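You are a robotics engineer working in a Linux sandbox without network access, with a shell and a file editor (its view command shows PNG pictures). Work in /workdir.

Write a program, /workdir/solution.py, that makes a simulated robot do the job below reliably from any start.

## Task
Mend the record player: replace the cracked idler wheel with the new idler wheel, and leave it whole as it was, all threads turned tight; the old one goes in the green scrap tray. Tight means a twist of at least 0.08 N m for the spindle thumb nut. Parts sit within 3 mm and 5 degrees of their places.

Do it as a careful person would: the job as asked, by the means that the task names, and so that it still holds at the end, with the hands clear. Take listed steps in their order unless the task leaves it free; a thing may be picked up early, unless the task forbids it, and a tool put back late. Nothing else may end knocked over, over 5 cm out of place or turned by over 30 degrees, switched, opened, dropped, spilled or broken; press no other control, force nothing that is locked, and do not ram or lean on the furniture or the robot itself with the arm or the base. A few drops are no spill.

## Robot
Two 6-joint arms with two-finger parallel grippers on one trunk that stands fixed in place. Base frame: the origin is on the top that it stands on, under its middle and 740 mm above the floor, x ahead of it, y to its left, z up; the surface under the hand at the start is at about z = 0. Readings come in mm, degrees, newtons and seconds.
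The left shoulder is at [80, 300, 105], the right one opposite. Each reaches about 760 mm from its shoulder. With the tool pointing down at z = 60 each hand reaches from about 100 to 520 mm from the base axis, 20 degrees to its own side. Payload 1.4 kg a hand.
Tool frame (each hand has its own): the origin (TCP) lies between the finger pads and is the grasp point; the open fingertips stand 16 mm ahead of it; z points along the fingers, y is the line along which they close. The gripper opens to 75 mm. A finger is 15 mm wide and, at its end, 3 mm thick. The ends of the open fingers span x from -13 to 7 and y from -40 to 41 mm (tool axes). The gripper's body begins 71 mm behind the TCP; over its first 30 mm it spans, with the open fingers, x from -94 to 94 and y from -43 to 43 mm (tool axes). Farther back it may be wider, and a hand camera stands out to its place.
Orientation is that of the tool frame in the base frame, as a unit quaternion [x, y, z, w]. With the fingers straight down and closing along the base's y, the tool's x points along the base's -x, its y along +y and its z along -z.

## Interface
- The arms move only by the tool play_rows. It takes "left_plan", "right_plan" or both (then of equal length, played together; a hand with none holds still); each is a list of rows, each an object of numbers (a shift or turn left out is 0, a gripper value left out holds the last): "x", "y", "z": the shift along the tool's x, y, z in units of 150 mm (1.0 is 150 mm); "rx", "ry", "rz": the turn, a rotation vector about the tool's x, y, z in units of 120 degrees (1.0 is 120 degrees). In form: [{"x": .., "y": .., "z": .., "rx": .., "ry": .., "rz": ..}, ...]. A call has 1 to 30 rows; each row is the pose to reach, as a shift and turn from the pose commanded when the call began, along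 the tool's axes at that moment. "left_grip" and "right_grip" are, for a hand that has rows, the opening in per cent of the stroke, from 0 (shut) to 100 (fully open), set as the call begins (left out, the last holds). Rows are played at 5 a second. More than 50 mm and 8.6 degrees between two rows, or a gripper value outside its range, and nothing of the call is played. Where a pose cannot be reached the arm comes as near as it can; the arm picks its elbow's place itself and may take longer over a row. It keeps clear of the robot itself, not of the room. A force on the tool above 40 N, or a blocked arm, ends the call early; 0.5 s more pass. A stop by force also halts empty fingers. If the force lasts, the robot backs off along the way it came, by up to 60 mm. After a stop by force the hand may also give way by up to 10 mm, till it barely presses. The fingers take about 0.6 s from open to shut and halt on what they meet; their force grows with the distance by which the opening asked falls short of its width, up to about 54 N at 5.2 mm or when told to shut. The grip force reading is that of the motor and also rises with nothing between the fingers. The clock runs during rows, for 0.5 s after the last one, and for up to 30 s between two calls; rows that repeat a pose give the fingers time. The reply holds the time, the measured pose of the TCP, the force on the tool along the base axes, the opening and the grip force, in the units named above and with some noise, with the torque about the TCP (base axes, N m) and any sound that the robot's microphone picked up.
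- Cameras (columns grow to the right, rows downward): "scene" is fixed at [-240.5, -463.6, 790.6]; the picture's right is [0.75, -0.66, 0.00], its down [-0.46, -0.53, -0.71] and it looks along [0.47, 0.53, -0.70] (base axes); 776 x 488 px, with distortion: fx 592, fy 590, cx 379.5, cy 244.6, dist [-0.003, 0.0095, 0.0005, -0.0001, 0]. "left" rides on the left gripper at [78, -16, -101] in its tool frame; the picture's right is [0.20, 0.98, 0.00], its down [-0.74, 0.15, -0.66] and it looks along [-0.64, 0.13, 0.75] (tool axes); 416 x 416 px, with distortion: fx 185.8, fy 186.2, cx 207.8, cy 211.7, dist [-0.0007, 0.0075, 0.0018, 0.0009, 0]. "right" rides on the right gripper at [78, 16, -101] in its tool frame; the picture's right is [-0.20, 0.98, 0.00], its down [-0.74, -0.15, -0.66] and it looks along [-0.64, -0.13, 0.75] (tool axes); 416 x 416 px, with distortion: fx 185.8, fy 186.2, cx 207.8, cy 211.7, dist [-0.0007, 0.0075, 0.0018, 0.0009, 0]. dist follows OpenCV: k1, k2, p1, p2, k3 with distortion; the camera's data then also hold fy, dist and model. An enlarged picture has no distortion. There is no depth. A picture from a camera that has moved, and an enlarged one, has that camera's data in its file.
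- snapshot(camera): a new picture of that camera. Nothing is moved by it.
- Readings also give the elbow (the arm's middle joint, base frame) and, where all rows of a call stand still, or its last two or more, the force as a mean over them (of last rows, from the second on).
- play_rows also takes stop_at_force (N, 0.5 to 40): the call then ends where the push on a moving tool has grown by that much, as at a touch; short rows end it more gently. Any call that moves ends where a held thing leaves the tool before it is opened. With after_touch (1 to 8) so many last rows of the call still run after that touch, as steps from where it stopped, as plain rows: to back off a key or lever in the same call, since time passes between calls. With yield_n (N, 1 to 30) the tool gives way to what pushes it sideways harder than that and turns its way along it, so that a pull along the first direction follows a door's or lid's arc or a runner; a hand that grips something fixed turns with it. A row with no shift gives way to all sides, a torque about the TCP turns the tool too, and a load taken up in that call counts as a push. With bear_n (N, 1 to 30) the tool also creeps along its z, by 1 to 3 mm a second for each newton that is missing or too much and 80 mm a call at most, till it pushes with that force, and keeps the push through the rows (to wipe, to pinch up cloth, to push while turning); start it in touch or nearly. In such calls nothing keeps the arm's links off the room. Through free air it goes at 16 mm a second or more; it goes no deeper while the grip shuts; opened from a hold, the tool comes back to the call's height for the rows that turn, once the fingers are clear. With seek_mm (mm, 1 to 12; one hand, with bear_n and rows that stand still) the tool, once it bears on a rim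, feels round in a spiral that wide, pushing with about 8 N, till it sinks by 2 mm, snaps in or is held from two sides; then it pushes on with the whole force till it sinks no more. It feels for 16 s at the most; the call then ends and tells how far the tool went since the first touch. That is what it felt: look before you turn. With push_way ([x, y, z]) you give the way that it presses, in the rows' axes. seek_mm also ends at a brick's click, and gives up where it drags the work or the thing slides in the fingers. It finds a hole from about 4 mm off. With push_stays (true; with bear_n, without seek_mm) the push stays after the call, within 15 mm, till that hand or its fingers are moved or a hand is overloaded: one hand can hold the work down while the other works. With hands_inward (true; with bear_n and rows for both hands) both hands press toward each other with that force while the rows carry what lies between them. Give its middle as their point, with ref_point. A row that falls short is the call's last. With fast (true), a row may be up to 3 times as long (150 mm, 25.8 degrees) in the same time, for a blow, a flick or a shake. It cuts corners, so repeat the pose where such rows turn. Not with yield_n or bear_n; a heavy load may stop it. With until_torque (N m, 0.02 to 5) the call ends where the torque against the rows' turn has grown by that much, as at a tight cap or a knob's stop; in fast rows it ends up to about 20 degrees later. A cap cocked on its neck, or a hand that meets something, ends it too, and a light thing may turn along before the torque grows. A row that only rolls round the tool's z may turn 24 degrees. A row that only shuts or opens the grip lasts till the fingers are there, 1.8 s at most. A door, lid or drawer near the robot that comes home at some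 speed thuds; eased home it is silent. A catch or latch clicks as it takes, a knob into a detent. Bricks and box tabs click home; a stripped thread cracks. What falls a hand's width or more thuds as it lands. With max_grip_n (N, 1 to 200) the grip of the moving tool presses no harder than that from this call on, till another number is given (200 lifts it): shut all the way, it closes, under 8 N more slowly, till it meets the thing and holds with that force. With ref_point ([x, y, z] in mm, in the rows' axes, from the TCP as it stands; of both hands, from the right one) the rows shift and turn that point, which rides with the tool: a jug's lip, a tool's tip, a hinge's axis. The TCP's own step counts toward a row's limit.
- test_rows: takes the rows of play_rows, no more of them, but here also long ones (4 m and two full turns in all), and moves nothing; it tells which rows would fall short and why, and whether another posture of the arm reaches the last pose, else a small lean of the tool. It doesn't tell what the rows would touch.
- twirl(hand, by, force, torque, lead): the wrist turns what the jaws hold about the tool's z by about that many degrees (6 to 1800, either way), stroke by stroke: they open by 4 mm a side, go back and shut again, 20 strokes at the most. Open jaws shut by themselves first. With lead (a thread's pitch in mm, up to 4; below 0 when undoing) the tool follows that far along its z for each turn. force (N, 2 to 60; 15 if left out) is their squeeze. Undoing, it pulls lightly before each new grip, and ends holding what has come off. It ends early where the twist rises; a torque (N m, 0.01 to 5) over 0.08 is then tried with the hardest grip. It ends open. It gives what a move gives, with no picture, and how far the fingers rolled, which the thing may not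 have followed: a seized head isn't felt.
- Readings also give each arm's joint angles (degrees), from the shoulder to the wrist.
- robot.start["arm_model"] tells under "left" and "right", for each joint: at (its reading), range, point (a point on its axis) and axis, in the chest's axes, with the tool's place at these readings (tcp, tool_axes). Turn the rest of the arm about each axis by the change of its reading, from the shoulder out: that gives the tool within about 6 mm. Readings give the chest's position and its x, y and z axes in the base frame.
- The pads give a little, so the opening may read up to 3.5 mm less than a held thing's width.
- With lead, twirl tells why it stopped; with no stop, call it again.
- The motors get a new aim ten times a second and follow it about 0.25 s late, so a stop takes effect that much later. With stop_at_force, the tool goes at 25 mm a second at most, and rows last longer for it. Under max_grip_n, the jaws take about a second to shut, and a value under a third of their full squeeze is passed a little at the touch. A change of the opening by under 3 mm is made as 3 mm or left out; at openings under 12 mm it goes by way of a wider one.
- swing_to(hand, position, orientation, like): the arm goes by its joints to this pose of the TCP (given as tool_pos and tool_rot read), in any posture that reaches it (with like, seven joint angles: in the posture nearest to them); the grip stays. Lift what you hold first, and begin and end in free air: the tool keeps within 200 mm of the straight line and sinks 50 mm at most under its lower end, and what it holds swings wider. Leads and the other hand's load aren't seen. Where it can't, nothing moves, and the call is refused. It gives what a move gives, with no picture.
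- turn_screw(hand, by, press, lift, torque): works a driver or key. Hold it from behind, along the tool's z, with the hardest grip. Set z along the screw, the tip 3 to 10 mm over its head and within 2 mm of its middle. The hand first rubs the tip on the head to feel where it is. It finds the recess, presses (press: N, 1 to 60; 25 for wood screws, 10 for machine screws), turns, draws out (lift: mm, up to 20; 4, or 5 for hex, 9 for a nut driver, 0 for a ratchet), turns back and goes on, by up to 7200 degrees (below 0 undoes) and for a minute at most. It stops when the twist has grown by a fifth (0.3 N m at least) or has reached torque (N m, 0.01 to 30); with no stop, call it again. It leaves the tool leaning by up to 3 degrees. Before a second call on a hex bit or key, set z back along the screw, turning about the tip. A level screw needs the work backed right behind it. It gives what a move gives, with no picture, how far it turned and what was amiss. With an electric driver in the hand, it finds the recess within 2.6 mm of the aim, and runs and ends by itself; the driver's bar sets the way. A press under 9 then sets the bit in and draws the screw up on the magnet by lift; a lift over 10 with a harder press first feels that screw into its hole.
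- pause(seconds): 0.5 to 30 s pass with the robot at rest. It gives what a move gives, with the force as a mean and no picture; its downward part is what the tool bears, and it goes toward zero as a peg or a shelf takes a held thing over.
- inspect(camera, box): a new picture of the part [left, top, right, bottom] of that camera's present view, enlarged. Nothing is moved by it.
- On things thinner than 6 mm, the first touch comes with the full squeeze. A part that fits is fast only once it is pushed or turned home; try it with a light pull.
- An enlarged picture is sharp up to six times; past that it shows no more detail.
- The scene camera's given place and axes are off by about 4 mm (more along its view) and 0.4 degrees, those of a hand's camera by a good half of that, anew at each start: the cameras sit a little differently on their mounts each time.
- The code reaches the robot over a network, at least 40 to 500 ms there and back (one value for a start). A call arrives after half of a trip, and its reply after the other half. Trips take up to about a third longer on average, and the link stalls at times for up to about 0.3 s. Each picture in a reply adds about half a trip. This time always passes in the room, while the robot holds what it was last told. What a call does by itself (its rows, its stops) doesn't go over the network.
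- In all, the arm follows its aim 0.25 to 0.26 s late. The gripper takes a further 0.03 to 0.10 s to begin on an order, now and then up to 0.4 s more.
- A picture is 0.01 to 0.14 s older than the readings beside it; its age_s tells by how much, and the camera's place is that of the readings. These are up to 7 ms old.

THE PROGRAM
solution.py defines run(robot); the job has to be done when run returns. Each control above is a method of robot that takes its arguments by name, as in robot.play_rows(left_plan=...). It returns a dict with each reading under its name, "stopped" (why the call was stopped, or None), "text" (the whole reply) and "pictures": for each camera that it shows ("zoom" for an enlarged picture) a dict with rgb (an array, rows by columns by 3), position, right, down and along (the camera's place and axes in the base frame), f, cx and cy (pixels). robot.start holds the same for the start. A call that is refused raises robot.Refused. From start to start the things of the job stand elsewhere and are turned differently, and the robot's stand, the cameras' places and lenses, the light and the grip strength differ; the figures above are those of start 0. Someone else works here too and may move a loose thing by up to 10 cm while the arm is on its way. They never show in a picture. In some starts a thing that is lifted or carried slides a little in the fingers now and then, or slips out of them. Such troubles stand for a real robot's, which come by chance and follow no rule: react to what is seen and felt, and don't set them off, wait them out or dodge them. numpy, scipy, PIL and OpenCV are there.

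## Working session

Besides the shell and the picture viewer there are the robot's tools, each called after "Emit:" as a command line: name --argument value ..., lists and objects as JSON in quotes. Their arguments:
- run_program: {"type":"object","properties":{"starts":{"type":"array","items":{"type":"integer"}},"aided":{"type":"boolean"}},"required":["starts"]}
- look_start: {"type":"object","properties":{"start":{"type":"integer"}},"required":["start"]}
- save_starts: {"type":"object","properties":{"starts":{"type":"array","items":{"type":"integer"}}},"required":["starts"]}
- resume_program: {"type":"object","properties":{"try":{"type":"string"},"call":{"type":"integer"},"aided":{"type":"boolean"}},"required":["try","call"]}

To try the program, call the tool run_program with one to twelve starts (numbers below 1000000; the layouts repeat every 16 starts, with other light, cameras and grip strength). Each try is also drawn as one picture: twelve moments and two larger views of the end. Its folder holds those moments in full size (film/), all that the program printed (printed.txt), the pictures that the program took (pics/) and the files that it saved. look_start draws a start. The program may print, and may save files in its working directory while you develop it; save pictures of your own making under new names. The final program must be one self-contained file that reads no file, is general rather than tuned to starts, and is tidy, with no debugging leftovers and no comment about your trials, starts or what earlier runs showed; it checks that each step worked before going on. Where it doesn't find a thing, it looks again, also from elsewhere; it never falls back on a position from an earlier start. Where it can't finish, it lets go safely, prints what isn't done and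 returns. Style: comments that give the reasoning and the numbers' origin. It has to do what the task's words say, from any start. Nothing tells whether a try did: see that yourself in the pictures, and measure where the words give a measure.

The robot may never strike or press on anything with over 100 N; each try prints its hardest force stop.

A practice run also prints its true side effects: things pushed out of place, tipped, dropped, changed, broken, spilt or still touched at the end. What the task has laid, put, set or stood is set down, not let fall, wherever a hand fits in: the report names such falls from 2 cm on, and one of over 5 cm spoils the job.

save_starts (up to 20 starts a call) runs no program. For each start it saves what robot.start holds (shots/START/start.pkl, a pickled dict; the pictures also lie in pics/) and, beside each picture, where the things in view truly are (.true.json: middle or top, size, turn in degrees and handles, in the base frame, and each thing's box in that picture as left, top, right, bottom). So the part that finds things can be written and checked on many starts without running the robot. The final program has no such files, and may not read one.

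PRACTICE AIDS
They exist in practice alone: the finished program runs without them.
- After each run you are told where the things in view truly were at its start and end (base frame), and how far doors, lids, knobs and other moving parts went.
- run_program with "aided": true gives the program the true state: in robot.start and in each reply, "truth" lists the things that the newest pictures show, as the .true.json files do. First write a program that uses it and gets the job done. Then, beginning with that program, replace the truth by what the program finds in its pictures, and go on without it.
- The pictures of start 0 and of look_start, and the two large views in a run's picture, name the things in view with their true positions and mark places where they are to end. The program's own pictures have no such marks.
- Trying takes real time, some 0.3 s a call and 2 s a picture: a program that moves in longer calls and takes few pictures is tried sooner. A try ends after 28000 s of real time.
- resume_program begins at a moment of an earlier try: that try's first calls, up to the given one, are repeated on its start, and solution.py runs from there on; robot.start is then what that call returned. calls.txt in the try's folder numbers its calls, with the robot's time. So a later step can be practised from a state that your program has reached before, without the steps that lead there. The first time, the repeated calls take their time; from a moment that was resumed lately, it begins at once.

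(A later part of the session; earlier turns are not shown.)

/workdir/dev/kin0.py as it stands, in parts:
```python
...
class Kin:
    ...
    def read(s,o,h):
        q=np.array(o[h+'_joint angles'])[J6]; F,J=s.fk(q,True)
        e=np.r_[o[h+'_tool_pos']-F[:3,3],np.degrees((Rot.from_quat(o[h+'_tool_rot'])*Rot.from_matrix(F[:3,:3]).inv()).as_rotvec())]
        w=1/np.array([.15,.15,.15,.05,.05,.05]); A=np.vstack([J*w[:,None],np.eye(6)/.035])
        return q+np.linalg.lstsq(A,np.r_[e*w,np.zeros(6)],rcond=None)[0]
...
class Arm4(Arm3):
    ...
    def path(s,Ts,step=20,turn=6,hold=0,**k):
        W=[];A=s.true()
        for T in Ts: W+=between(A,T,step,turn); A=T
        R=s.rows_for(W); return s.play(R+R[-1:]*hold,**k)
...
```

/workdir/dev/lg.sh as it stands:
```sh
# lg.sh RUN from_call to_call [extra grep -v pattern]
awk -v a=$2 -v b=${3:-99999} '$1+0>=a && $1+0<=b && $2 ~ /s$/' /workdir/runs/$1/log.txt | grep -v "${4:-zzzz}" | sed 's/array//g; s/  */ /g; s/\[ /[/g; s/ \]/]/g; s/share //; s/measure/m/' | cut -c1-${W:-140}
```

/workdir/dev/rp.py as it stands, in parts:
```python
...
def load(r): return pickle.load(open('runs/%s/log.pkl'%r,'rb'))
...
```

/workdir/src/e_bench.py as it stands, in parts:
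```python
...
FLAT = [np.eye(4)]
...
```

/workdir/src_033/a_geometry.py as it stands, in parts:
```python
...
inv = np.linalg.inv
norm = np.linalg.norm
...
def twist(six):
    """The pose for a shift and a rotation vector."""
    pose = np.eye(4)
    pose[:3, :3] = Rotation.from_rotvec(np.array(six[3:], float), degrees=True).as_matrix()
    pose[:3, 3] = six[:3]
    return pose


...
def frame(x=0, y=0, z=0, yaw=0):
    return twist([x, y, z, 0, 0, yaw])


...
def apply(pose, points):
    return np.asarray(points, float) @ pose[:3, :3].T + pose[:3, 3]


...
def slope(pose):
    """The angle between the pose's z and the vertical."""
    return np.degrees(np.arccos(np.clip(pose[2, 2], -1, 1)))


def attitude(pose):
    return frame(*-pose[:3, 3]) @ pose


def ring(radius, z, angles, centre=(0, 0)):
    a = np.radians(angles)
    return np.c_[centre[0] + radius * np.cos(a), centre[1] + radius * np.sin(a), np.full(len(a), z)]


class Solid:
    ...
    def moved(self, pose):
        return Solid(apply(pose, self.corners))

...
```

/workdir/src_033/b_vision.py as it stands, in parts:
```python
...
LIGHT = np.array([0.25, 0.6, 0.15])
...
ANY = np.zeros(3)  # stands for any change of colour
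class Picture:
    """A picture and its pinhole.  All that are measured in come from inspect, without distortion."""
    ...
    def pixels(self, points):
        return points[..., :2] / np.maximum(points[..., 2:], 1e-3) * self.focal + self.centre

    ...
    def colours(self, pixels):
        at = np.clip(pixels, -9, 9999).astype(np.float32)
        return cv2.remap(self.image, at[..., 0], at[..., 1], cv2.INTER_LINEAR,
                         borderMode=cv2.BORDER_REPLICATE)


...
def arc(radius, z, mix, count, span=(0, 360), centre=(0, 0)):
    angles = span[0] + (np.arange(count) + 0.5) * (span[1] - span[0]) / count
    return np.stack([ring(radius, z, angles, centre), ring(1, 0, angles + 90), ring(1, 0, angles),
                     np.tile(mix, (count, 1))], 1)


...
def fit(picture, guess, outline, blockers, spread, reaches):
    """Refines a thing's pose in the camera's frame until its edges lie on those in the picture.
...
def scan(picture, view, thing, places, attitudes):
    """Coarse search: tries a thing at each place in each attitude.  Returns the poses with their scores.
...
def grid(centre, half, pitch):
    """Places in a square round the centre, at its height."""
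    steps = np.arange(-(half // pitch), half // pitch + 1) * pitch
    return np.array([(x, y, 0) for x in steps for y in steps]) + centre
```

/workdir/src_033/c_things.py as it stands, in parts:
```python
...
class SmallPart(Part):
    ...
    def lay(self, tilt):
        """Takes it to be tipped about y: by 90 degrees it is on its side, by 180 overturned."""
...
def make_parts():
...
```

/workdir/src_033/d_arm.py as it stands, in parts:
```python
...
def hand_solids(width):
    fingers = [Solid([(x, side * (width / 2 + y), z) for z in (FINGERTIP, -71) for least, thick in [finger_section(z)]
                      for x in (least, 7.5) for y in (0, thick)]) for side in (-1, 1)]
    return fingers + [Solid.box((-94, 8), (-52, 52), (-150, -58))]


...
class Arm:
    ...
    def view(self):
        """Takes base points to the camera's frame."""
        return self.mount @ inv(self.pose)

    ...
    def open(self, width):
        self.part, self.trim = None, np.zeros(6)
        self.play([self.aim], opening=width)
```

```bash
cd /workdir && W=170 sh dev/lg.sh 036_start71 610 760 'player left' | head -90; python3 - <<'E'
import pickle
d=pickle.load(open('/workdir/runs/036_start71/log.pkl','rb'))
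last=None
for i,(n,k,o) in enumerate(d['calls']):
    t=[(t['centre'],t.get('tilt')) for t in o.get('truth',[]) if 'nut' in t['name']]
    if t and t!=last and i>100: print(i,t); last=t
    if i>780: break
E
```

```text
611 669s m platter 0.99 [0.07 0.35 -0.08 0.03 -0.04 -0.]
611 669s reach [0.26 -0.25 -0.07 -0.04 -0.29 0.07]
612 671s shut platter 37.3
613 671s m platter 0.98 [-0.01 -0.03 -0.03 -0.04 -0.03 -0.]
613 671s hold [-1.48 -0.12 47.16]
614 672s lifted 13.1 of 15.0
615 672s turn -0 slope 6 room 12.0 10
618 677s m platter 0.90 [0.04 -0.11 0.11 -0.21 -0.11 0.]
618 677s hold [-1.4 -0.11 47.06] slope 0.6
621 679s m platter 0.89 [-0. -0. -0.01 -0.01 0.03 0.]
621 679s hold [-1.41 -0.14 47.07] slope 0.1
621 679s align [1.84 -0.84 1.47 -0.06 -0.12 0.24]
624 682s m platter 0.90 [0.01 0.01 -0.01 0.02 -0.02 -0.]
624 682s hold [-1.41 -0.13 47.08] slope 0.2
624 682s align [-0.17 -0.04 1. -0.22 -0.1 -0.07]
627 684s m platter 0.90 [0. 0.01 0.01 0. 0.01 0.]
627 684s hold [-1.41 -0.15 47.07] slope 0.4
627 684s entered 8.8 [-0.38 -0.62 -0.36 -0.26]
628 688s press 7.0 behind 7.8 load z 62.8 None [2.1, -2.4, 5.4]
633 691s m platter 0.92 [-0.43 0.55 -0.29 -0.43 -0.18 0.]
633 691s seated 0.7 
633 691s === CHECKPOINT 9
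634 691s turn 0 slope 0 room 12.0 10
636 694s find thumb nut [207.58 201.83 0.] [(([208., 206., 0.]), 1.0), (([130., 136., 0.]), 0.77), (([338., 178., 0.]), 0.76)]
637 694s m thumb nut 0.61 [-1.51 0.06 2.95 -0.09 -0.19 -0.]
638 694s m thumb nut 180 0.74 [-1.74 0.09 3.22 -0.01 0.09 -0.]
639 694s m thumb nut 90 0.36 [-2.69 0.48 0.99 -0.03 -0.1 -26.08]
640 694s top? 0.70 0.012
641 694s m thumb nut 0.00 [-0. -0. 0. 0. -0. 0.]
642 694s m thumb nut 180 0.10 [2.57 2.06 -0.12 -0.01 0.01 -0.]
643 694s m thumb nut 90 0.54 [4.47 2.98 -0.28 0. 0.01 83.56]
644 694s m thumb nut 0.00 [0. 0. -0. 0. -0. 0.]
645 694s m thumb nut 180 0.54 [-0.99 -4.74 -0.1 0.03 -0.01 0.]
646 694s m thumb nut 90 0.75 [0.06 -5.06 -0. 0.01 -0. -13.49]
646 694s found thumb nut [338.14 172.77 -0.] slope 90.0
646 694s SETBACK the thumb nut is out of reach
651 702s turn 0 slope 0 room 12.0 10
653 704s find thumb nut [338.14 172.77 -0.] [(([319., 185., 0.]), 0.48), (([296., 183., 0.]), 0.44), (([273., 176., 0.]), 0.41)]
654 704s m thumb nut 0.41 [-1.53 -3.47 0. 0.01 -0. 0.]
655 704s m thumb nut 180 0.25 [-5.85 -6.15 -0.25 -0.01 -0.01 0.]
656 704s m thumb nut 90 0.57 [2.69 1.49 0.11 -0.05 0.1 86.94]
657 704s scene thumb nut [(([242., -384., 0.]), 0.91), (([247., -162., 4.]), 0.89), (([244., -375., 0.]), 0.84)]
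658 704s turn 0 slope 15 room 12.0 10
660 710s find thumb nut [242.5 -384. 0.] [(([246., -396., 0.]), 0.91), (([224., -423., 0.]), 0.84), (([170., -414., 0.]), 0.8)]
661 710s m thumb nut 0.23 [-2.01 -0.88 -0.59 0.03 0.08 0.]
662 710s m thumb nut 180 0.13 [-1. 0.33 -0.3 0.04 0. 0.]
663 710s m thumb nut 90 0.20 [-0.15 1.41 0.09 0. 0.02 -39.97]
664 710s m thumb nut 0.27 [2.91 2.61 1.75 -0.75 -0.51 0.]
665 710s m thumb nut 180 0.20 [0.4 1.58 1.74 -0.32 -0.17 0.]
666 710s m thumb nut 90 0.17 [-0.4 0.88 -0.45 -0.01 0.01 123.51]
667 710s m thumb nut 0.18 [0.68 1.57 -0.17 -0.04 0.02 0.]
668 710s m thumb nut 180 0.12 [-1.13 0.94 -0.39 0.07 0.03 -0.]
669 710s m thumb nut 90 0.23 [4.9 -3.33 0.2 0.03 -0.04 72.1]
670 710s turn 0 slope 15 room 12.0 10
672 717s find thumb nut [247. -162. 4.] [(([250., -171., 12.]), 0.98), (([187., -108., 0.]), 0.45), (([184., -78., 58.]), 0.43)]
673 717s m thumb nut 0.25 [4.15 -8.22 -0.38 0.2 0.13 0.]
674 717s m thumb nut 180 0.21 [2.11 -4.59 -0.92 0.07 0.1 -0.]
675 717s m thumb nut 90 0.30 [1.12 -1.3 0.26 -0.04 0.02 112.06]
676 717s turn 0 slope 15 room 12.0 10
678 720s find thumb nut [244. -375. 0.] [(([244., -398., 0.]), 0.94), (([170., -418., 0.]), 0.84), (([224., -424., 0.]), 0.77)]
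679 720s m thumb nut 0.23 [-2.17 0.12 -0.36 0.03 -0.01 0.]
680 720s m thumb nut 180 0.17 [-0.61 -0.67 -0.07 0.08 -0. -0.]
681 720s m thumb nut 90 0.21 [-0.14 1.44 0.6 -0.02 -0.04 -41.84]
682 720s m thumb nut 0.22 [-0.77 -4.64 -0.34 0.03 -0. 0.]
683 720s m thumb nut 180 0.13 [-3.58 -7.04 0.38 -0.06 -0.05 -0.]
684 720s m thumb nut 90 0.25 [1.77 -0.85 -0.22 -0.07 -0.07 -101.53]
685 720s m thumb nut 0.21 [2.95 2.57 1.98 -0.74 -0.61 0.]
686 720s m thumb nut 180 0.18 [-0.52 1.79 2.56 -0.44 -0.28 0.]
687 720s m thumb nut 90 0.23 [4.8 2.57 -0.82 -0.13 0.08 124.9]
688 720s turn 0 slope 0 room 12.0 10
690 727s find thumb nut [240 90 0] [(([213., 201., 0.]), 0.94), (([258., 176., 0.]), 0.49), (([242., 172., 0.]), 0.48)]
691 727s m thumb nut 0.25 [-4.1 2.33 1.1 0.03 -0.05 0.]
692 727s m thumb nut 180 0.17 [-3.44 2.48 -0.05 0.04 -0.01 0.]
693 727s m thumb nut 90 0.24 [-4.68 2.68 0.76 -0.01 0. 39.01]
694 727s m thumb nut 0.09 [1.04 -0.8 0.03 0. 0. 0.]
695 727s m thumb nut 180 0.08 [1.06 -0.45 0.04 -0. 0. 0.]
696 727s m thumb nut 90 0.14 [-0.48 -2.14 0.09 -0.01 0. -146.23]
697 727s m thumb nut 0.09 [-0.9 -0.76 -0.06 0. -0. -0.]
698 727s m thumb nut 180 0.12 [0.63 -0.2 -0.01 0.01 0.02 -0.]
699 727s m thumb nut 90 0.14 [1.67 -1.93 0.11 -0.02 0. -145.87]
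700 727s turn 0 slope 0 room 12.0 10
702 734s find thumb nut [250 230 0] [(([206., 206., 0.]), 1.0), (([324., 179., 0.]), 0.77), (([301., 182., 0.]), 0.52)]
703 734s m thumb nut 0.66 [-0.14 -0.78 3.09 -0.12 -0.12 -0.]
704 734s m thumb nut 180 0.83 [-0.35 -0.61 3.72 -0.03 0.14 -0.]
705 734s m thumb nut 90 0.32 [0.28 0.04 -1.92 0.01 -0.01 55.22]
706 734s top? 0.68 0.010
707 734s m thumb nut 0.00 [0. 0. 0. -0. -0. 0.]
708 734s m thumb nut 180 0.76 [-2.49 -3.34 -0.39 -0.02 0. -0.]
709 734s m thumb nut 90 0.80 [-0.11 -4.16 -0. 0.01 0. -17.7]
709 734s found thumb nut [323.39 174.84 -0.] slope 90.0
101 [([208.0, 206.0, 8.0], 0)]
102 [([207.0, 206.0, 6.0], 0)]
781 [([208.0, 206.0, 21.0], 0)]
```

```bash
cd /workdir && W=150 sh dev/lg.sh 036_start64 342 372 'player left'; W=150 sh dev/lg.sh 036_start73 385 426 'player left'; W=150 sh dev/lg.sh 036_start67 155 217 'player left' | head -40; cat dev/t_tum.py; cat dev/fo.py
```

```text
342 441s INJECT idler clip [223.52 64.68 94.38]
345 444s !! snapshot ['taken']
345 444s truth [([227.0, 75.0, 75.0], 12)]
345 444s SETBACK injected slip
349 448s turn 0 slope 0 room 12.0 10
353 450s m idler clip 0.22 [0.02 0.99 3.59 -0. 0.01 0.]
354 450s m idler clip 0.25 [-0. -0. 0.87 0. -0. 0.]
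355 450s m idler clip 0.18 [-0.01 0. -1.96 -0. -0. 0.]
356 450s turn 0 slope 0 room 12.0 10
358 458s find idler clip [220.88 57.78 69.] [(([225., 64., 69.]), 1.0), (([259., 89., 58.]), 0.92), (([343., 214., 0.]), 0.72)]
359 458s m idler clip 0.69 [-1.83 1.19 3.25 -0.01 0.23 -0.]
360 458s m idler clip 180 0.63 [-0.64 2.15 1.47 -0.19 -0.05 -0.]
361 458s m idler clip 90 0.49 [-0.82 2.01 0.59 -0. 0.05 4.97]
362 458s top? 0.21 0.015
363 458s m idler clip 0.55 [3.64 -1.38 0.41 -0. 0.02 0.]
364 458s m idler clip 180 0.37 [0.5 -2.13 0.03 0.06 -0.03 -0.]
365 458s m idler clip 90 0.34 [-0.15 -0.74 0.4 -0.02 0.08 35.46]
366 458s m idler clip 0.52 [1.14 3.14 -0.41 0.01 0.01 -0.]
367 458s m idler clip 180 0.00 [-0. 0. 0. 0. 0. 0.]
368 458s m idler clip 90 0.58 [0.2 0.15 0.05 -0.01 -0.02 -1.19]
368 458s found idler clip [223.91 66.26 69.] slope 180.0
369 458s turn -32 slope 38 room -22.7 10
372 469s m idler clip 180 0.57 [-0.49 1.95 0. -0. 0. -0.]
372 469s SETBACK the idler clip is not where it was
385 456s INJECT idler clip [204.82 44.39 94.58]
388 458s !! snapshot ['taken']
388 458s truth [([198.0, 52.0, 75.0], 11)]
388 458s SETBACK injected slip
392 462s turn 0 slope 0 room 12.0 10
396 464s m idler clip 0.29 [-1.01 0.99 2.84 0. -0. 0.]
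397 464s m idler clip 0.27 [-1.01 1. -0.2 0. -0. 0.]
398 464s m idler clip 0.17 [-0. -0. 0.56 0. 0. 0.]
399 464s turn 0 slope 0 room 12.0 10
401 472s find idler clip [209.92 37.46 69.] [(([203., 45., 69.]), 1.0), (([216., 89., 58.]), 0.77), (([326., 197., 0.]), 0.38)]
402 472s m idler clip 0.65 [0.32 -0.69 -1.94 -0.1 -0.07 0.]
403 472s m idler clip 180 0.56 [-1.93 2.3 4.59 -0.28 0.18 -0.]
404 472s m idler clip 90 0.54 [-1.1 1.17 2.39 -0.04 0.13 20.71]
405 472s top? 0.22 0.012
406 472s m idler clip 0.11 [0. 0.49 0.02 -0. 0. 0.]
407 472s m idler clip 180 0.28 [-0.02 -0.93 0.09 0.01 -0. 0.]
408 472s m idler clip 90 0.34 [0.75 0.63 0.34 0.03 -0.01 119.64]
409 472s scene idler clip [(([204., 63., 58.]), 1.0), (([200., 52., 69.]), 0.97), (([215., 95., 58.]), 0.96)]
410 472s turn 0 slope 0 room 12.0 10
412 478s find idler clip [204. 63. 57.8] [(([204., 47., 69.]), 1.0), (([218., 91., 58.]), 0.86), (([326., 209., 0.]), 0.68)]
413 478s m idler clip 0.76 [1.77 -1.98 -2.03 -0.14 0. 0.]
414 478s m idler clip 180 0.68 [-0.41 1.05 3.2 -0.06 0.23 -0.]
415 478s m idler clip 90 0.56 [-0.08 0.22 0.39 0.09 -0.05 116.65]
416 478s top? 0.38 0.003
417 478s m idler clip 0.57 [3.8 -1.33 0.39 0. 0.02 0.]
418 478s m idler clip 180 0.32 [0.21 -0.48 0.34 0.01 -0.03 0.]
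419 478s m idler clip 90 0.31 [0.92 0.87 0.07 0.03 0.06 -71.5]
420 478s m idler clip 0.50 [1.61 1.19 0.25 -0. 0. -0.]
421 478s m idler clip 180 0.37 [0.7 0.78 0.19 -0.03 0.05 0.]
422 478s m idler clip 90 0.35 [-1.95 0.38 -0.48 0. -0. 112.28]
422 478s found idler clip [203.95 47.69 69.] slope 180.0
423 478s turn 19 slope 38 room -22.5 10
426 488s m idler clip 180 0.49 [-0.16 -1.03 0. -0. 0. -0.]
426 488s SETBACK the idler clip is not where it was
155 217s INJECT idler clip [163.1 101.66 91.88]
158 220s !! snapshot ['taken']
158 220s truth [([168.0, 111.0, 72.0], 25)]
158 220s SETBACK injected slip
162 223s turn 0 slope 0 room 12.0 10
164 226s find idler clip [167.13 117.42 57.8] [(([168., 102., 58.]), 1.0), (([286., 229., 0.]), 0.98), (([200., 110., 58.]), 0.95)]
165 226s m idler clip 0.53 [-0.68 -2.28 -0.16 -0.02 -0. 0.]
166 226s m idler clip 180 0.46 [-1.54 0.34 0.39 -0.15 0.01 0.]
167 226s m idler clip 90 0.55 [-1.09 -0.67 -0.63 0.04 -0. 168.2]
168 226s m idler clip 0.00 [0. -0. -0. 0. -0. -0.]
169 226s m idler clip 180 0.00 [0. -0. -0. 0. -0. -0.]
170 226s m idler clip 90 0.55 [1.97 0.92 0.14 -0.01 0.03 21.73]
171 226s m idler clip 0.68 [1.66 -1.32 0.37 0.01 0.02 0.]
172 226s m idler clip 180 0.42 [0.94 -0.38 0.25 0.01 0.01 0.]
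173 226s m idler clip 90 0.39 [0.2 -0.19 0.36 0.01 0.05 -32.58]
174 226s top? 0.00 0.031
175 226s scene idler clip [(([435., 84., 0.]), 0.99), (([278., 238., 0.]), 0.95), (([245., -399., 0.]), 0.94)]
176 226s turn 0 slope 0 room 12.0 10
178 233s find idler clip [277.5 237.5 0.] [(([282., 232., 0.]), 1.0), (([204., 118., 58.]), 0.94), (([293., 381., 26.]), 0.76)]
179 233s m idler clip 0.00 [0. -0. 0. 0. 0. 0.]
180 233s m idler clip 180 0.00 [0. -0. 0. 0. 0. 0.]
181 233s m idler clip 90 0.12 [0.28 -0.29 0.02 -0. -0. 150.06]
182 233s m idler clip 0.47 [-2.22 -3.09 0.42 0.02 0.01 -0.]
183 233s m idler clip 180 0.30 [-1.99 -0.51 -0.31 -0.03 0.05 -0.]
184 233s m idler clip 90 0.32 [-0.85 0.97 0.3 0. -0.01 23.79]
185 233s m idler clip 0.15 [-1.39 1.38 0.05 0.01 -0. -0.]
186 233s m idler clip 180 0.18 [-0.98 -0.39 0.05 0.01 0.07 0.]
187 233s m idler clip 90 0.24 [0.08 -0.15 0.19 -0.01 0. 162.22]
188 233s turn 0 slope 15 room 12.0 10
190 241s find idler clip [245. -398.75 0.] [(([228., -413., 0.]), 0.76), (([228., -399., 0.]), 0.7), (([222., -432., 0.]), 0.6)]
191 241s m idler clip 0.26 [-2.23 -5.28 1.04 -0.04 -0. -0.]
192 241s m idler clip 180 0.23 [-0.98 -2.81 -0.22 -0. -0. 0.]
193 241s m idler clip 90 0.30 [-2.24 0.01 -0.56 0.05 -0.03 106.08]
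194 241s m idler clip 0.17 [-0.11 -0.77 0.7 -0.01 -0.02 -0.]
195 241s m idler clip 180 0.25 [-0.6 -5.24 0.06 -0. 0.06 -0.]
196 241s m idler clip 90 0.44 [-1.38 -3.7 0.02 0.01 0.04 -10.09]
197 241s m idler clip 0.24 [-2.51 -1.58 0.57 -0. 0.05 -0.]
198 241s m idler clip 180 0.18 [-1.57 0.25 0.45 0.06 0.15 -0.]
199 241s m idler clip 90 0.30 [-3.68 4.48 0.59 0.02 -0.03 85.3]
200 241s turn 0 slope 0 room 12.0 10
exec(open('/workdir/dev/rp.py').read())
P={p.name:p for p in make_parts()}
def refit(L,f,tilt,yaws,guess=None):
    part=P[f['name']]; part.lay(tilt); p=Picture(L['calls'][f['call']][2]['pictures']['zoom']); view=f['view']; guess=f.get('guess',inv(view)@f['T']) if guess is None else guess
    mm=apply(view,guess[:3,3])[2]/p.focal[0]; bl=[s.moved(f['mount']) for s in hand_solids(f['w'])]
    starts=[guess]+[q for q,_ in scan(p,view,part,grid(guess[:3,3],6,max(1,part.gap/4)),[attitude(guess)])[:1]]
    reaches=np.maximum(np.array([3,2,1.3,1,1])/mm,3); spread=np.multiply((10,10,4,1,1,20 if tilt==90 else .01),mm/.4)
    R=[fit(p,view@s@frame(yaw=y),part.outline,bl,spread,reaches) for s in starts for y in yaws]
    seen,sh=max(R,key=lambda x:x[1]); w=inv(view)@seen
    other=max([x[1] for x in R if abs(wrap(bearing((inv(view)@x[0])[:3,0])-bearing(w[:3,0])))>90],default=0)
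    return '%.2f/%.2f z%.0f y%.0f'%(sh,other,w[2,3],bearing(w[:3,0]))
for a in sys.argv[1:]:
    r,cs=a.split(':'); L=load(r)
    for c in cs.split(','):
        f=[f for f in L['fits'] if f['call']==int(c)][-1]; g=f.get('guess',inv(f['view'])@f['T']); g=frame(*g[:3,3])
        print(r,c,' | '.join(refit(L,f,t,y,g) for t,y in ((0,[0]),(180,[0]),(90,range(0,360,30)))))
# overlay logged fits: fo.py cols RUN:call[,call..] ...
import sys
exec(open('/workdir/dev/ba.py').read()); exec(open('src/c_things.py').read()); exec(open('src/d_arm.py').read())
PARTS={p.name:p for p in make_parts()}
def pic(L,n): return Picture(L['calls'][n][2]['pictures']['zoom'])
def edges_of(f):
    eye=inv(f['T'])[:3,3]
    if f['tag'].startswith('player'):
        E=deck_outline(eye)
        for p,s in zip(PARTS.values(),f['state']):
            if s and p.name not in('thumb nut','idler clip'):
                pl=np.array([*p.pin,p.seat]); E+=[a+np.vstack([pl,np.zeros((3,3))]) for a in p.outline(eye-pl)]
        return np.vstack(E)
    if f['name']=='scrap tray': return np.vstack(tray_outline(eye))
    p=PARTS[f['name']]
    if hasattr(p,'lay'): p.lay(round(f.get('tilt',0),3))
    return np.vstack(p.outline(eye))
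if __name__=='__main__':
    ims=[]; cols=int(sys.argv[1])
    for a in sys.argv[2:]:
        r,cs=a.split(':'); L=load(r)
        for c in cs.split(','):
            fs=[f for f in L['fits'] if f['call']==int(c.rstrip('r'))]
            p=pic(L,int(c.rstrip('r'))) ; 
            if c.endswith('r') or not fs: im=cv2.resize(list(L['calls'][int(c.rstrip('r'))][2]['pictures'].values())[-1]['rgb'],None,fx=1.2,fy=1.2,interpolation=cv2.INTER_CUBIC)
            else:
                f=fs[-1]; im=overlay(p,f['T'],edges_of(f),[s.moved(f['mount']) for s in hand_solids(f['w'])])
            im=cv2.resize(im,(500,500),interpolation=cv2.INTER_AREA); cv2.putText(im,r[:3]+r[9:]+':'+c,(4,16),0,.5,(255,255,0)); ims.append(im)
    save(ims,cols)
```

```bash
cd /workdir && python3 dev/fo.py 4 036_start64:359,363 036_start73:402,413 036_start67:165 036_start66:111r,115r,155r 036_start71:637,646,703,709
```

```text
(no output)
```

View /workdir/m.png

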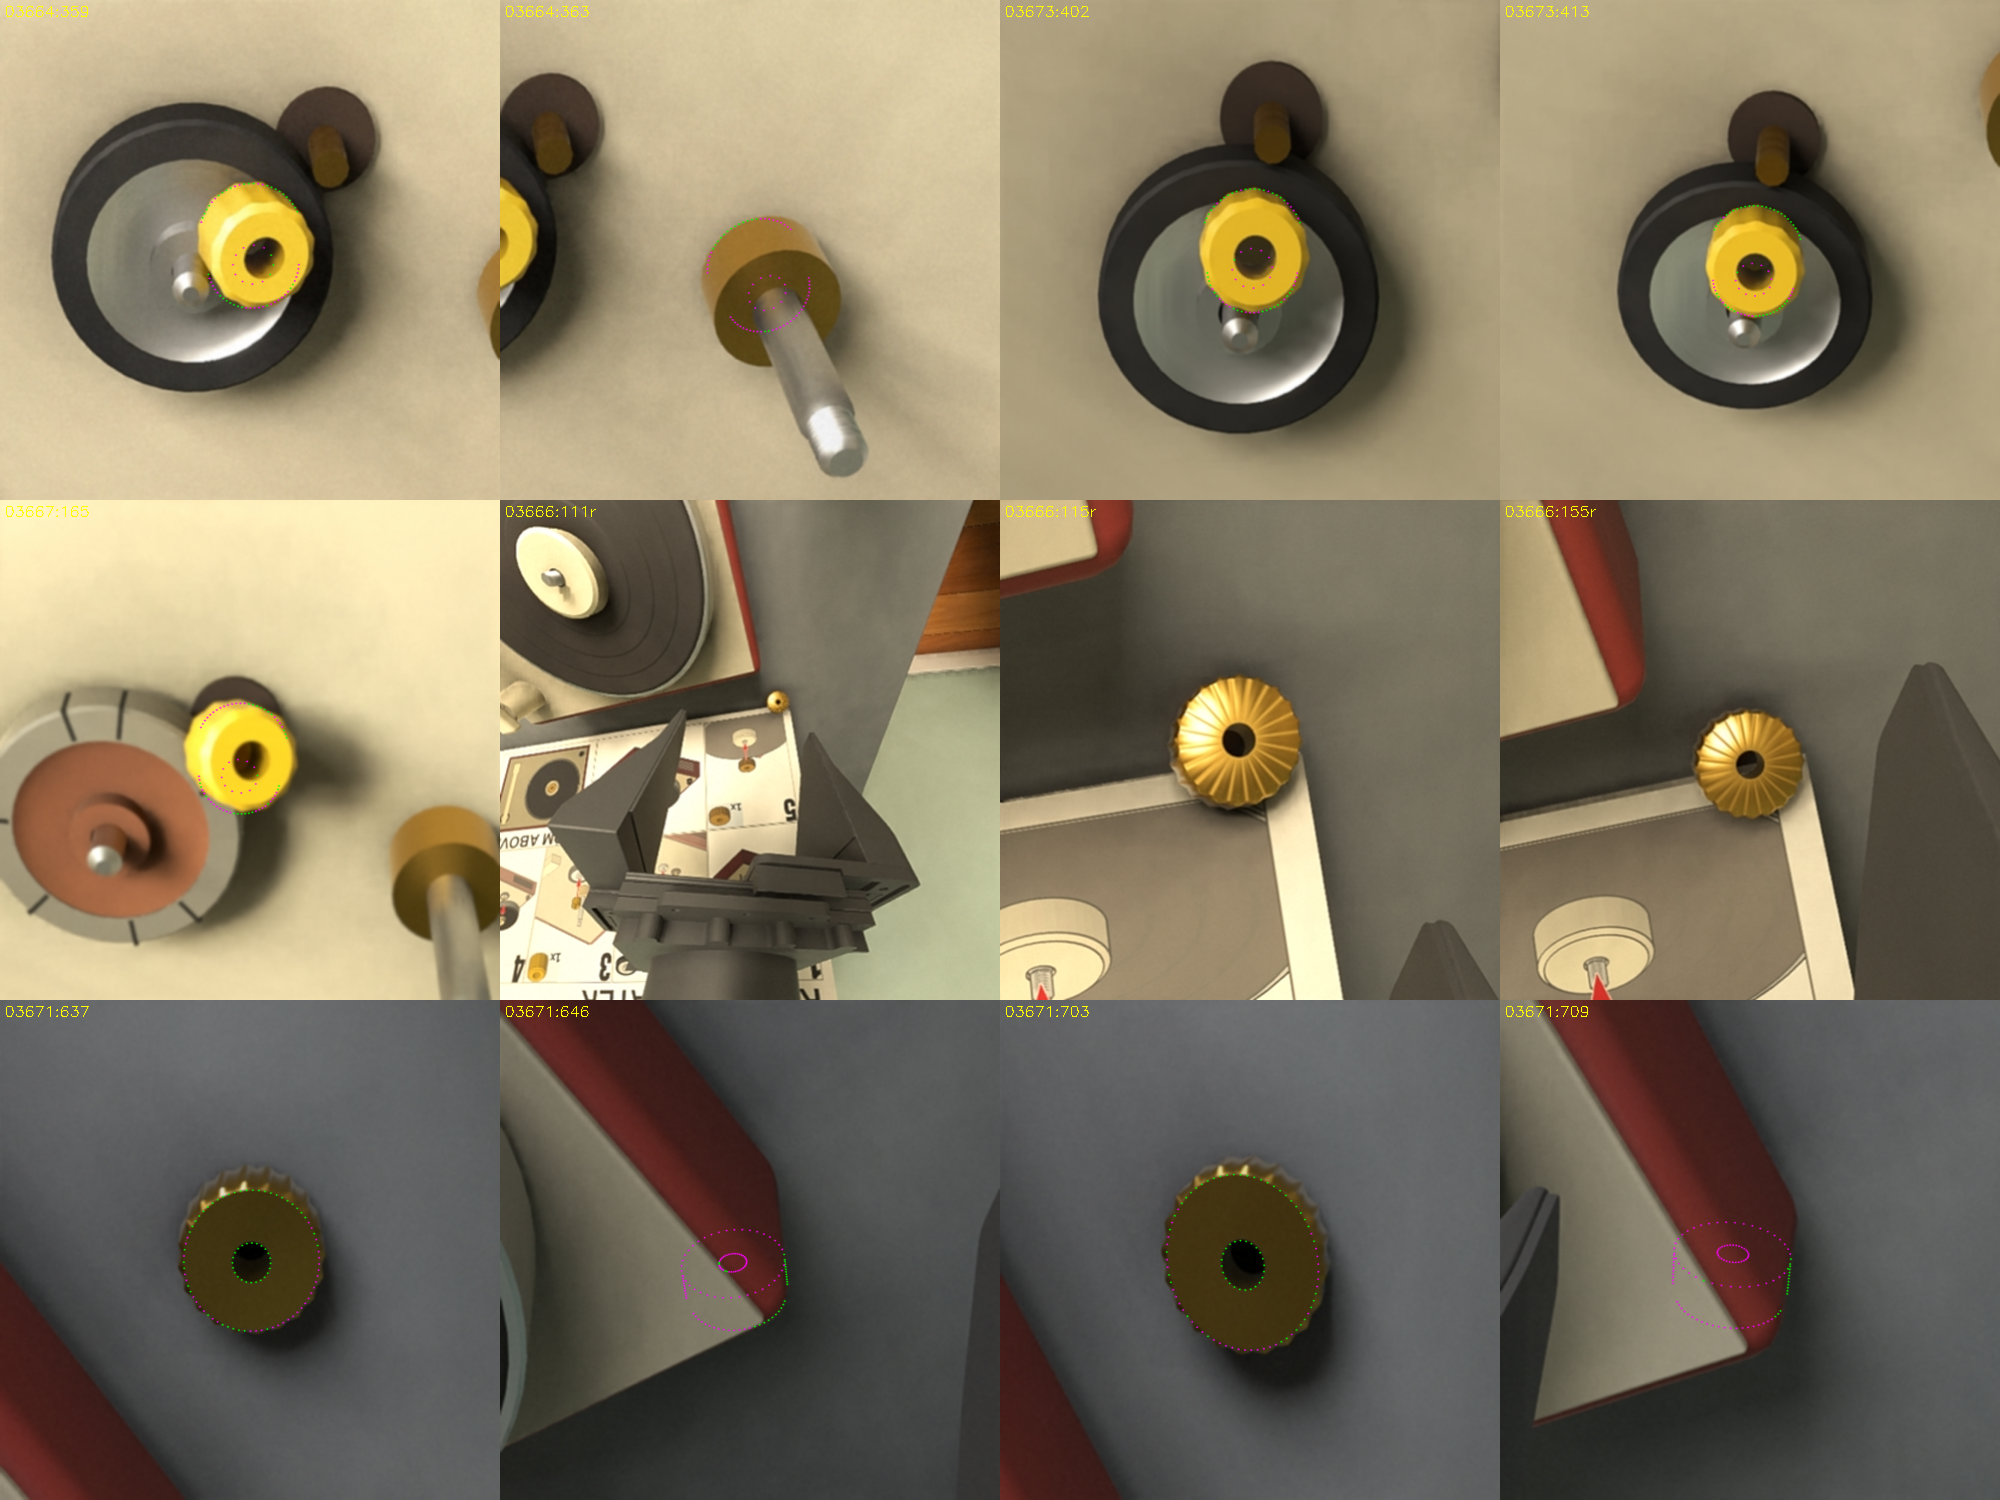

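```bash
cd /workdir && cat dev/rp.py | head -40; cat > dev/mkset.py <<'E'
# collect zoomed pictures of loose nut/clip (from 'spot' looks) with the true tilt -> dev/set.pkl
exec(open('/workdir/dev/rp.py').read())
import glob,os
S=[]
for d in sorted(glob.glob('/workdir/runs/0[23]*')):
    r=os.path.basename(d)
    if r[:3] not in ('028','030','031','032','033','035','036') or not os.path.exists(d+'/log.pkl'): continue
    L=pickle.load(open(d+'/log.pkl','rb')); lines=open(d+'/log.txt').read().split('\n')
    finds=[int(l.split()[0]) for l in lines if ' find thumb' in l or ' find idler' in l]
    for c in finds:
        fs=[f for f in L['fits'] if f['call']==c+1 and 'guess' in f]
        if not fs: continue
        f=fs[0]; o=L['calls'][c+1][2]
        tr=[t for t in o.get('truth',[]) if f['name'].split()[-1] in t['name']]
        tr=tr or [t for t in L['calls'][c][2].get('truth',[]) if f['name'].split()[-1] in t['name']]
        ok=bool(tr) and norm(np.array(tr[0]['centre'][:2])-f['guess'][:2,3])<22
        S.append(dict(run=r,call=c+1,name=f['name'],shot=o['pictures']['zoom'],view=f['view'],guess=f['guess'],w=f['w'],mount=f['mount'],tilt=tr[0]['tilt'] if ok else None,yaw=tr[0]['yaw'] if ok else None))
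pickle.dump(S,open('/workdir/dev/set.pkl','wb'))
import collections; print(collections.Counter((s['name'],s['tilt']) for s in S))
E
python3 dev/mkset.py
```

```text
# offline replay: exec this, then job=replay(RUN[,checkpoint call]) ; recorded replies are fed in order
import os,pickle,glob,sys,traceback,copy; os.chdir('/workdir')
for _f in sorted(glob.glob('src/[a-z]_*.py')): exec(compile(open(_f).read(),_f,'exec'))
np.set_printoptions(precision=2,suppress=True,linewidth=200)
def load(r): return pickle.load(open('runs/%s/log.pkl'%r,'rb'))
class End(Exception): pass
_S=dict(n=0,quiet=False)
def LOG(*a,pic=None,**k):
    if not _S['quiet']: print(_S['n'],*a)
def CHECKPOINT(job,tag): pass
class Fake:
    class Refused(Exception): pass
    def __init__(s,L,n,stop): s.L=L; s.start=L['calls'][0][2]; _S['n']=n; s.stop=stop
    def __getattr__(s,name):
        def call(**k):
            _S['n']+=1; n=_S['n']
            if n>=len(s.L['calls']) or n>s.stop or s.L['calls'][n][0]!=name: raise End(n,name)
            return s.L['calls'][n][2]
        return call
def restore(r,n,stop=1e9):
    L=load(r); job=Job(Fake(L,n,stop)); tag,st=L['cp'][n]
    things={t.name:t for t in (job.player,job.tray,*job.parts)}
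    for k,v in st['things'].items(): things[k].__dict__.update(v)
    for k,v in st['arms'].items(): job.arms[k].__dict__.update(v); job.arms[k].part=things.get(v['part'])
    job.__dict__.update(st['job']); return job,tag
def replay(r,n=0,stop=1e9):
    job,tag=restore(r,n,stop)
    try: job.mend(tag)
    except End as e: print('end',e)
    except (Setback,Trouble) as e: print('failed',e)
    return job
Counter({('idler clip', None): 26, ('idler clip', 25): 24, ('idler clip', 0): 18, ('thumb nut', 0): 17, ('thumb nut', None): 14, ('idler clip', 90): 9, ('idler clip', 11): 8, ('thumb nut', 90): 7, ('thumb nut', 180): 6, ('idler clip', 12): 6, ('idler clip', 180): 4, ('thumb nut', 144): 3})
```

```bash
cd /workdir && sed -i 's/try: job.mend(tag)/FIRST[0]=tag\n    try: job.mend()/; s/^class End/FIRST=[0]\nclass End/' dev/rp.py && cat > dev/t_cls.py <<'E'
exec(open('/workdir/dev/rp.py').read())
import time
P={p.name:p for p in make_parts()}
S=pickle.load(open('dev/set.pkl','rb'))
SL=[np.eye(4)]+[twist([0,0,0,*t]) for t in ring(22,0,range(0,360,60))]
def refit(s,p,tilt,turns,free,own=False):
    part=P[s['name']]; part.lay(tilt); view=s['view']; guess=s['guess']
    ol=part.outline if own else part.outline_as_laid
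    mm=apply(view,guess[:3,3])[2]/p.focal[0]; bl=[x.moved(s['mount']) for x in hand_solids(s['w'])]
    starts=[q for q,_ in scan(p,view,part,grid(guess[:3,3],6,max(1,part.gap/4)),[attitude(guess)])[:1]]+[guess]
    reaches=np.maximum(np.array([3,2,1.3,1,1])/mm,3); spread=np.multiply(free,mm/.4)
    m=frame(z=part.height/2)
    return max((fit(p,view@st@m@t@inv(m),ol,bl,spread,reaches) for st in starts for t in turns),key=lambda x:x[1])
def top(s,p,seen):
    part=P[s['name']]; _,t,h,bore=part.rims
    seen,share=fit(p,seen,lambda eye:[arc(t,h,ANY,72),arc(bore,h,ANY,24)],[],(1,1,3,.5,.5,.01),(4,3,2))
    sh=np.log(p.colours(p.pixels(apply(seen,ring(.92*t,h,range(0,360,9))))[None])[0]@LIGHT+6)
    return share,np.abs(np.diff(sh,2)).mean()/2
seenk=set()
for s in sorted(S,key=lambda s:(s['name'],-1 if s['tilt'] is None else s['tilt'])):
    k=(s['run'],s['tilt'],s['name'],tuple((inv(s['view'])[:3,3]/20).round()))
    if k in seenk: continue
    seenk.add(k)
    if len(sys.argv)>1 and str(s['tilt']) not in sys.argv[1:]: continue
    p=Picture(s['shot']); F=(10,10,4,1,1,.01); G=(10,10,4,15,15,.01); t0=time.time()
    o=refit(s,p,0,FLAT,F,True); a=refit(s,p,0,FLAT,F); b=refit(s,p,180,FLAT,F); c=refit(s,p,90,[frame(yaw=y) for y in range(0,360,30)],(10,10,4,1,1,20))
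    d=refit(s,p,0,SL,G); e=refit(s,p,180,SL,G); sl=lambda x:slope(inv(s['view'])@x[0])
    print(s['run'][:3],s['run'][9:],s['call'],s['name'][-4:],s['tilt'],'| own %.2f flat %.2f %.2f %.2f | slant %.2f/%.0f %.2f/%.0f | top %.2f %.3f ; %.2f %.3f'%(o[1],a[1],b[1],c[1],d[1],sl(d),e[1],sl(e),*top(s,p,o[0]),*top(s,p,d[0])),flush=True)
E
time python3 dev/t_cls.py
```

```text
036 64 429 clip None | own 0.14 flat 0.24 0.24 0.46 | slant 0.37/34 0.36/15 | top 0.25 0.022 ; 0.36 0.019
036 64 492 clip None | own 0.25 flat 0.24 0.23 0.29 | slant 0.29/16 0.28/26 | top 0.08 0.010 ; 0.17 0.060
036 64 521 clip None | own 0.14 flat 0.16 0.19 0.28 | slant 0.26/15 0.27/16 | top 0.16 0.035 ; 0.07 0.035
036 64 533 clip None | own 0.10 flat 0.16 0.16 0.18 | slant 0.29/24 0.32/26 | top 0.10 0.015 ; 0.16 0.016
036 67 179 clip None | own 0.07 flat 0.16 0.16 0.23 | slant 0.26/27 0.25/36 | top 0.09 0.007 ; 0.22 0.046
036 67 191 clip None | own 0.26 flat 0.19 0.22 0.36 | slant 0.31/29 0.34/32 | top 0.22 0.009 ; 0.19 0.012
036 67 291 clip None | own 0.08 flat 0.21 0.21 0.31 | slant 0.24/36 0.23/25 | top 0.07 0.006 ; 0.20 0.029
036 78 192 clip None | own 0.25 flat 0.19 0.17 0.29 | slant 0.31/31 0.35/12 | top 0.14 0.015 ; 0.08 0.028
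031 116 394 clip 0 | own 0.79 flat 0.93 0.68 0.53 | slant 0.94/21 0.85/5 | top 0.90 0.004 ; 0.71 0.006
031 116 399 clip 0 | own 0.86 flat 0.94 0.55 0.47 | slant 0.94/1 0.78/14 | top 0.94 0.002 ; 0.92 0.002
031 116 404 clip 0 | own 0.93 flat 0.93 0.57 0.53 | slant 0.95/1 0.77/12 | top 0.94 0.004 ; 0.93 0.004
031 116 409 clip 0 | own 0.92 flat 0.95 0.63 0.54 | slant 0.94/2 0.76/7 | top 0.94 0.003 ; 0.95 0.003
031 116 415 clip 0 | own 0.90 flat 0.96 0.67 0.58 | slant 0.96/1 0.81/7 | top 0.92 0.003 ; 0.92 0.003
035 116 339 clip 0 | own 0.92 flat 0.93 0.65 0.57 | slant 0.93/1 0.75/6 | top 0.92 0.003 ; 0.93 0.003
036 64 323 clip 0 | own 0.85 flat 0.95 0.62 0.48 | slant 0.96/1 0.69/21 | top 0.97 0.004 ; 0.97 0.004
036 71 156 clip 0 | own 0.67 flat 0.88 0.65 0.52 | slant 0.89/1 0.79/7 | top 0.88 0.004 ; 0.88 0.005
036 71 195 clip 0 | own 0.93 flat 0.94 0.57 0.61 | slant 0.94/1 0.78/12 | top 0.94 0.006 ; 0.94 0.006
036 71 509 clip 0 | own 0.88 flat 0.92 0.63 0.52 | slant 0.95/20 0.75/14 | top 0.95 0.006 ; 0.57 0.007
036 73 187 clip 0 | own 0.92 flat 0.96 0.64 0.52 | slant 0.96/1 0.78/7 | top 0.93 0.004 ; 0.94 0.004
036 78 224 clip 0 | own 0.94 flat 0.95 0.62 0.50 | slant 0.96/1 0.80/7 | top 0.95 0.003 ; 0.95 0.003
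036 78 356 clip 0 | own 0.89 flat 0.93 0.63 0.52 | slant 0.93/1 0.78/7 | top 0.95 0.003 ; 0.95 0.003
036 78 445 clip 0 | own 0.96 flat 0.89 0.56 0.50 | slant 0.95/1 0.80/7 | top 0.95 0.004 ; 0.95 0.004
036 73 402 clip 11 | own 0.65 flat 0.72 0.55 0.52 | slant 0.97/17 0.90/13 | top 0.23 0.011 ; 0.95 0.003
036 73 413 clip 11 | own 0.76 flat 0.60 0.63 0.55 | slant 0.94/11 0.79/6 | top 0.39 0.003 ; 0.98 0.003
036 73 455 clip 11 | own 0.75 flat 0.68 0.63 0.55 | slant 0.96/21 0.83/7 | top 0.28 0.010 ; 0.95 0.003
036 64 359 clip 12 | own 0.64 flat 0.67 0.57 0.52 | slant 0.97/12 0.81/14 | top 0.24 0.013 ; 0.96 0.006
036 64 465 clip 12 | own 0.68 flat 0.60 0.51 0.49 | slant 0.93/13 0.79/14 | top 0.25 0.014 ; 0.97 0.006
036 64 479 clip 12 | own 0.69 flat 0.48 0.48 0.57 | slant 0.89/13 0.72/12 | top 0.39 0.005 ; 0.93 0.005
036 64 504 clip 12 | own 0.68 flat 0.52 0.44 0.62 | slant 0.83/13 0.83/13 | top 0.24 0.007 ; 0.95 0.007
036 67 165 clip 25 | own 0.44 flat 0.39 0.41 0.46 | slant 0.72/20 0.55/13 | top 0.22 0.030 ; 0.69 0.003
036 67 203 clip 25 | own 0.50 flat 0.56 0.69 0.43 | slant 0.74/14 0.76/8 | top 0.48 0.002 ; 0.78 0.001
036 67 225 clip 25 | own 0.44 flat 0.33 0.41 0.45 | slant 0.96/25 0.57/20 | top 0.18 0.052 ; 0.92 0.002
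036 67 277 clip 25 | own 0.47 flat 0.42 0.36 0.45 | slant 0.88/23 0.71/17 | top 0.23 0.060 ; 0.91 0.002
036 67 303 clip 25 | own 0.32 flat 0.37 0.38 0.49 | slant 0.71/23 0.54/16 | top 0.14 0.082 ; 0.64 0.002
036 67 590 clip 25 | own 0.31 flat 0.37 0.37 0.49 | slant 0.72/23 0.62/28 | top 0.34 0.003 ; 0.67 0.003
035 116 373 clip 90 | own 0.39 flat 0.29 0.29 0.85 | slant 0.39/19 0.45/41 | top 0.17 0.039 ; 0.17 0.039
035 116 378 clip 90 | own 0.49 flat 0.24 0.25 0.88 | slant 0.60/42 0.45/39 | top 0.23 0.012 ; 0.41 0.016
035 116 383 clip 90 | own 0.40 flat 0.20 0.18 0.80 | slant 0.50/36 0.45/20 | top 0.26 0.017 ; 0.22 0.042
035 116 389 clip 90 | own 0.43 flat 0.22 0.21 0.78 | slant 0.40/39 0.44/46 | top 0.22 0.017 ; 0.18 0.011
036 78 392 clip 90 | own 0.25 flat 0.31 0.31 0.89 | slant 0.59/34 0.60/41 | top 0.27 0.024 ; 0.27 0.084
036 78 412 clip 90 | own 0.33 flat 0.31 0.29 0.93 | slant 0.61/49 0.49/19 | top 0.24 0.035 ; 0.35 0.029
035 116 454 clip 180 | own 0.69 flat 0.62 0.87 0.40 | slant 0.72/23 0.93/2 | top 0.19 0.004 ; 0.23 0.004
035 116 460 clip 180 | own 0.75 flat 0.62 0.86 0.47 | slant 0.69/4 0.89/2 | top 0.16 0.003 ; 0.25 0.003
035 116 466 clip 180 | own 0.69 flat 0.69 0.78 0.44 | slant 0.72/25 0.92/3 | top 0.19 0.003 ; 0.25 0.004
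035 116 473 clip 180 | own 0.75 flat 0.66 0.85 0.46 | slant 0.67/3 0.90/2 | top 0.19 0.003 ; 0.25 0.003
036 66 112  nut None | own 0.36 flat 0.34 0.40 0.39 | slant 0.69/15 0.82/18 | top 0.41 0.100 ; 0.89 0.010
036 66 122  nut None | own 0.32 flat 0.23 0.23 0.34 | slant 0.37/23 0.38/13 | top 0.29 0.048 ; 0.35 0.040
036 66 134  nut None | own 0.14 flat 0.15 0.16 0.26 | slant 0.55/46 0.55/47 | top 0.12 0.018 ; 0.41 0.006
036 66 179  nut None | own 0.16 flat 0.22 0.18 0.25 | slant 0.32/18 0.27/17 | top 0.14 0.076 ; 0.10 0.083
036 66 191  nut None | own 0.17 flat 0.08 0.04 0.12 | slant 0.11/13 0.15/36 | top 0.18 0.022 ; 0.16 0.025
036 66 200  nut None | own 0.30 flat 0.36 0.32 0.38 | slant 0.59/26 0.60/30 | top 0.31 0.140 ; 0.82 0.068
036 71 654  nut None | own 0.06 flat 0.08 0.11 0.26 | slant 0.16/19 0.24/13 | top 0.05 0.073 ; 0.22 0.071
036 71 661  nut None | own 0.23 flat 0.19 0.15 0.21 | slant 0.29/47 0.38/50 | top 0.24 0.046 ; 0.52 0.013
036 71 673  nut None | own 0.25 flat 0.24 0.21 0.35 | slant 0.43/18 0.42/36 | top 0.21 0.061 ; 0.39 0.120
036 71 717  nut None | own 0.09 flat 0.09 0.08 0.51 | slant 0.12/30 0.12/21 | top 0.05 0.058 ; 0.15 0.038
031 116 338  nut 0 | own 0.74 flat 0.75 0.67 0.33 | slant 0.81/8 0.76/3 | top 0.84 0.006 ; 0.71 0.009
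031 116 349  nut 0 | own 0.72 flat 0.74 0.76 0.31 | slant 0.87/6 0.84/4 | top 0.80 0.007 ; 0.78 0.007
031 116 360  nut 0 | own 0.95 flat 0.85 0.86 0.31 | slant 0.89/2 0.84/1 | top 0.93 0.007 ; 0.96 0.006
031 116 365  nut 0 | own 0.67 flat 0.80 0.70 0.35 | slant 0.79/5 0.84/4 | top 0.75 0.008 ; 0.75 0.008
031 116 377  nut 0 | own 0.90 flat 0.91 0.68 0.38 | slant 0.92/0 0.79/9 | top 0.96 0.008 ; 0.95 0.008
032 116 406  nut 0 | own 0.93 flat 0.90 0.68 0.36 | slant 0.90/2 0.79/9 | top 0.93 0.009 ; 0.93 0.009
033 116 591  nut 0 | own 0.95 flat 0.86 0.61 0.33 | slant 0.92/2 0.83/8 | top 0.96 0.009 ; 0.96 0.008
036 71 637  nut 0 | own 0.61 flat 0.76 0.72 0.36 | slant 0.79/14 0.81/3 | top 0.67 0.009 ; 0.61 0.011
036 71 691  nut 0 | own 0.25 flat 0.09 0.17 0.26 | slant 0.81/9 0.70/4 | top 0.22 0.063 ; 0.62 0.011
036 71 703  nut 0 | own 0.66 flat 0.72 0.79 0.33 | slant 0.82/8 0.82/1 | top 0.74 0.010 ; 0.70 0.011
036 71 793  nut 0 | own 0.70 flat 0.85 0.72 0.32 | slant 0.84/13 0.81/4 | top 0.74 0.014 ; 0.61 0.009
036 71 823  nut 0 | own 0.71 flat 0.82 0.76 0.37 | slant 0.87/14 0.83/4 | top 0.82 0.012 ; 0.59 0.012
036 73 116  nut 0 | own 0.82 flat 0.72 0.59 0.37 | slant 0.89/14 0.75/7 | top 0.91 0.004 ; 0.75 0.007
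036 78 109  nut 0 | own 0.69 flat 0.68 0.65 0.36 | slant 0.81/15 0.81/5 | top 0.76 0.010 ; 0.64 0.008
036 78 517  nut 0 | own 0.67 flat 0.81 0.68 0.36 | slant 0.83/12 0.81/6 | top 0.76 0.009 ; 0.65 0.009
036 78 571  nut 0 | own 0.67 flat 0.78 0.65 0.34 | slant 0.87/12 0.82/4 | top 0.64 0.010 ; 0.55 0.009
032 116 427  nut 90 | own 0.24 flat 0.26 0.26 0.82 | slant 0.40/20 0.43/12 | top 0.19 0.061 ; 0.31 0.069
032 116 436  nut 90 | own 0.19 flat 0.21 0.21 0.91 | slant 0.39/27 0.34/22 | top 0.24 0.052 ; 0.21 0.061
032 116 441  nut 90 | own 0.27 flat 0.25 0.22 0.69 | slant 0.38/38 0.39/18 | top 0.29 0.047 ; 0.30 0.051
032 116 456  nut 90 | own 0.31 flat 0.28 0.34 0.80 | slant 0.33/17 0.38/34 | top 0.24 0.057 ; 0.30 0.069
033 116 567  nut 90 | own 0.31 flat 0.25 0.26 0.96 | slant 0.36/26 0.35/13 | top 0.24 0.047 ; 0.20 0.066
036 78 547  nut 90 | own 0.21 flat 0.19 0.29 0.74 | slant 0.34/27 0.41/15 | top 0.17 0.055 ; 0.25 0.058
036 66 149  nut 144 | own 0.38 flat 0.32 0.31 0.41 | slant 0.34/2 0.39/33 | top 0.38 0.096 ; 0.41 0.100
036 66 155  nut 144 | own 0.43 flat 0.47 0.51 0.49 | slant 0.74/37 0.91/33 | top 0.40 0.080 ; 0.64 0.160
036 66 167  nut 144 | own 0.30 flat 0.24 0.24 0.56 | slant 0.79/24 0.93/31 | top 0.24 0.118 ; 0.31 0.118
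032 116 491  nut 180 | own 0.77 flat 0.74 0.77 0.37 | slant 0.77/14 0.83/13 | top 0.69 0.201 ; 0.61 0.099
032 116 500  nut 180 | own 0.69 flat 0.81 0.83 0.37 | slant 0.81/7 0.86/11 | top 0.72 0.135 ; 0.69 0.142
032 116 511  nut 180 | own 0.78 flat 0.88 0.75 0.35 | slant 0.89/2 0.91/5 | top 0.78 0.061 ; 0.71 0.060
032 116 520  nut 180 | own 0.67 flat 0.69 0.79 0.37 | slant 0.79/16 0.89/4 | top 0.66 0.134 ; 0.52 0.133
032 116 532  nut 180 | own 0.74 flat 0.89 0.76 0.38 | slant 0.87/1 0.88/4 | top 0.70 0.073 ; 0.71 0.071
033 116 532  nut 180 | own 0.76 flat 0.88 0.74 0.33 | slant 0.87/1 0.87/4 | top 0.76 0.075 ; 0.73 0.073
real	2m16.378s
user	2m13.901s
sys	0m0.218s
```

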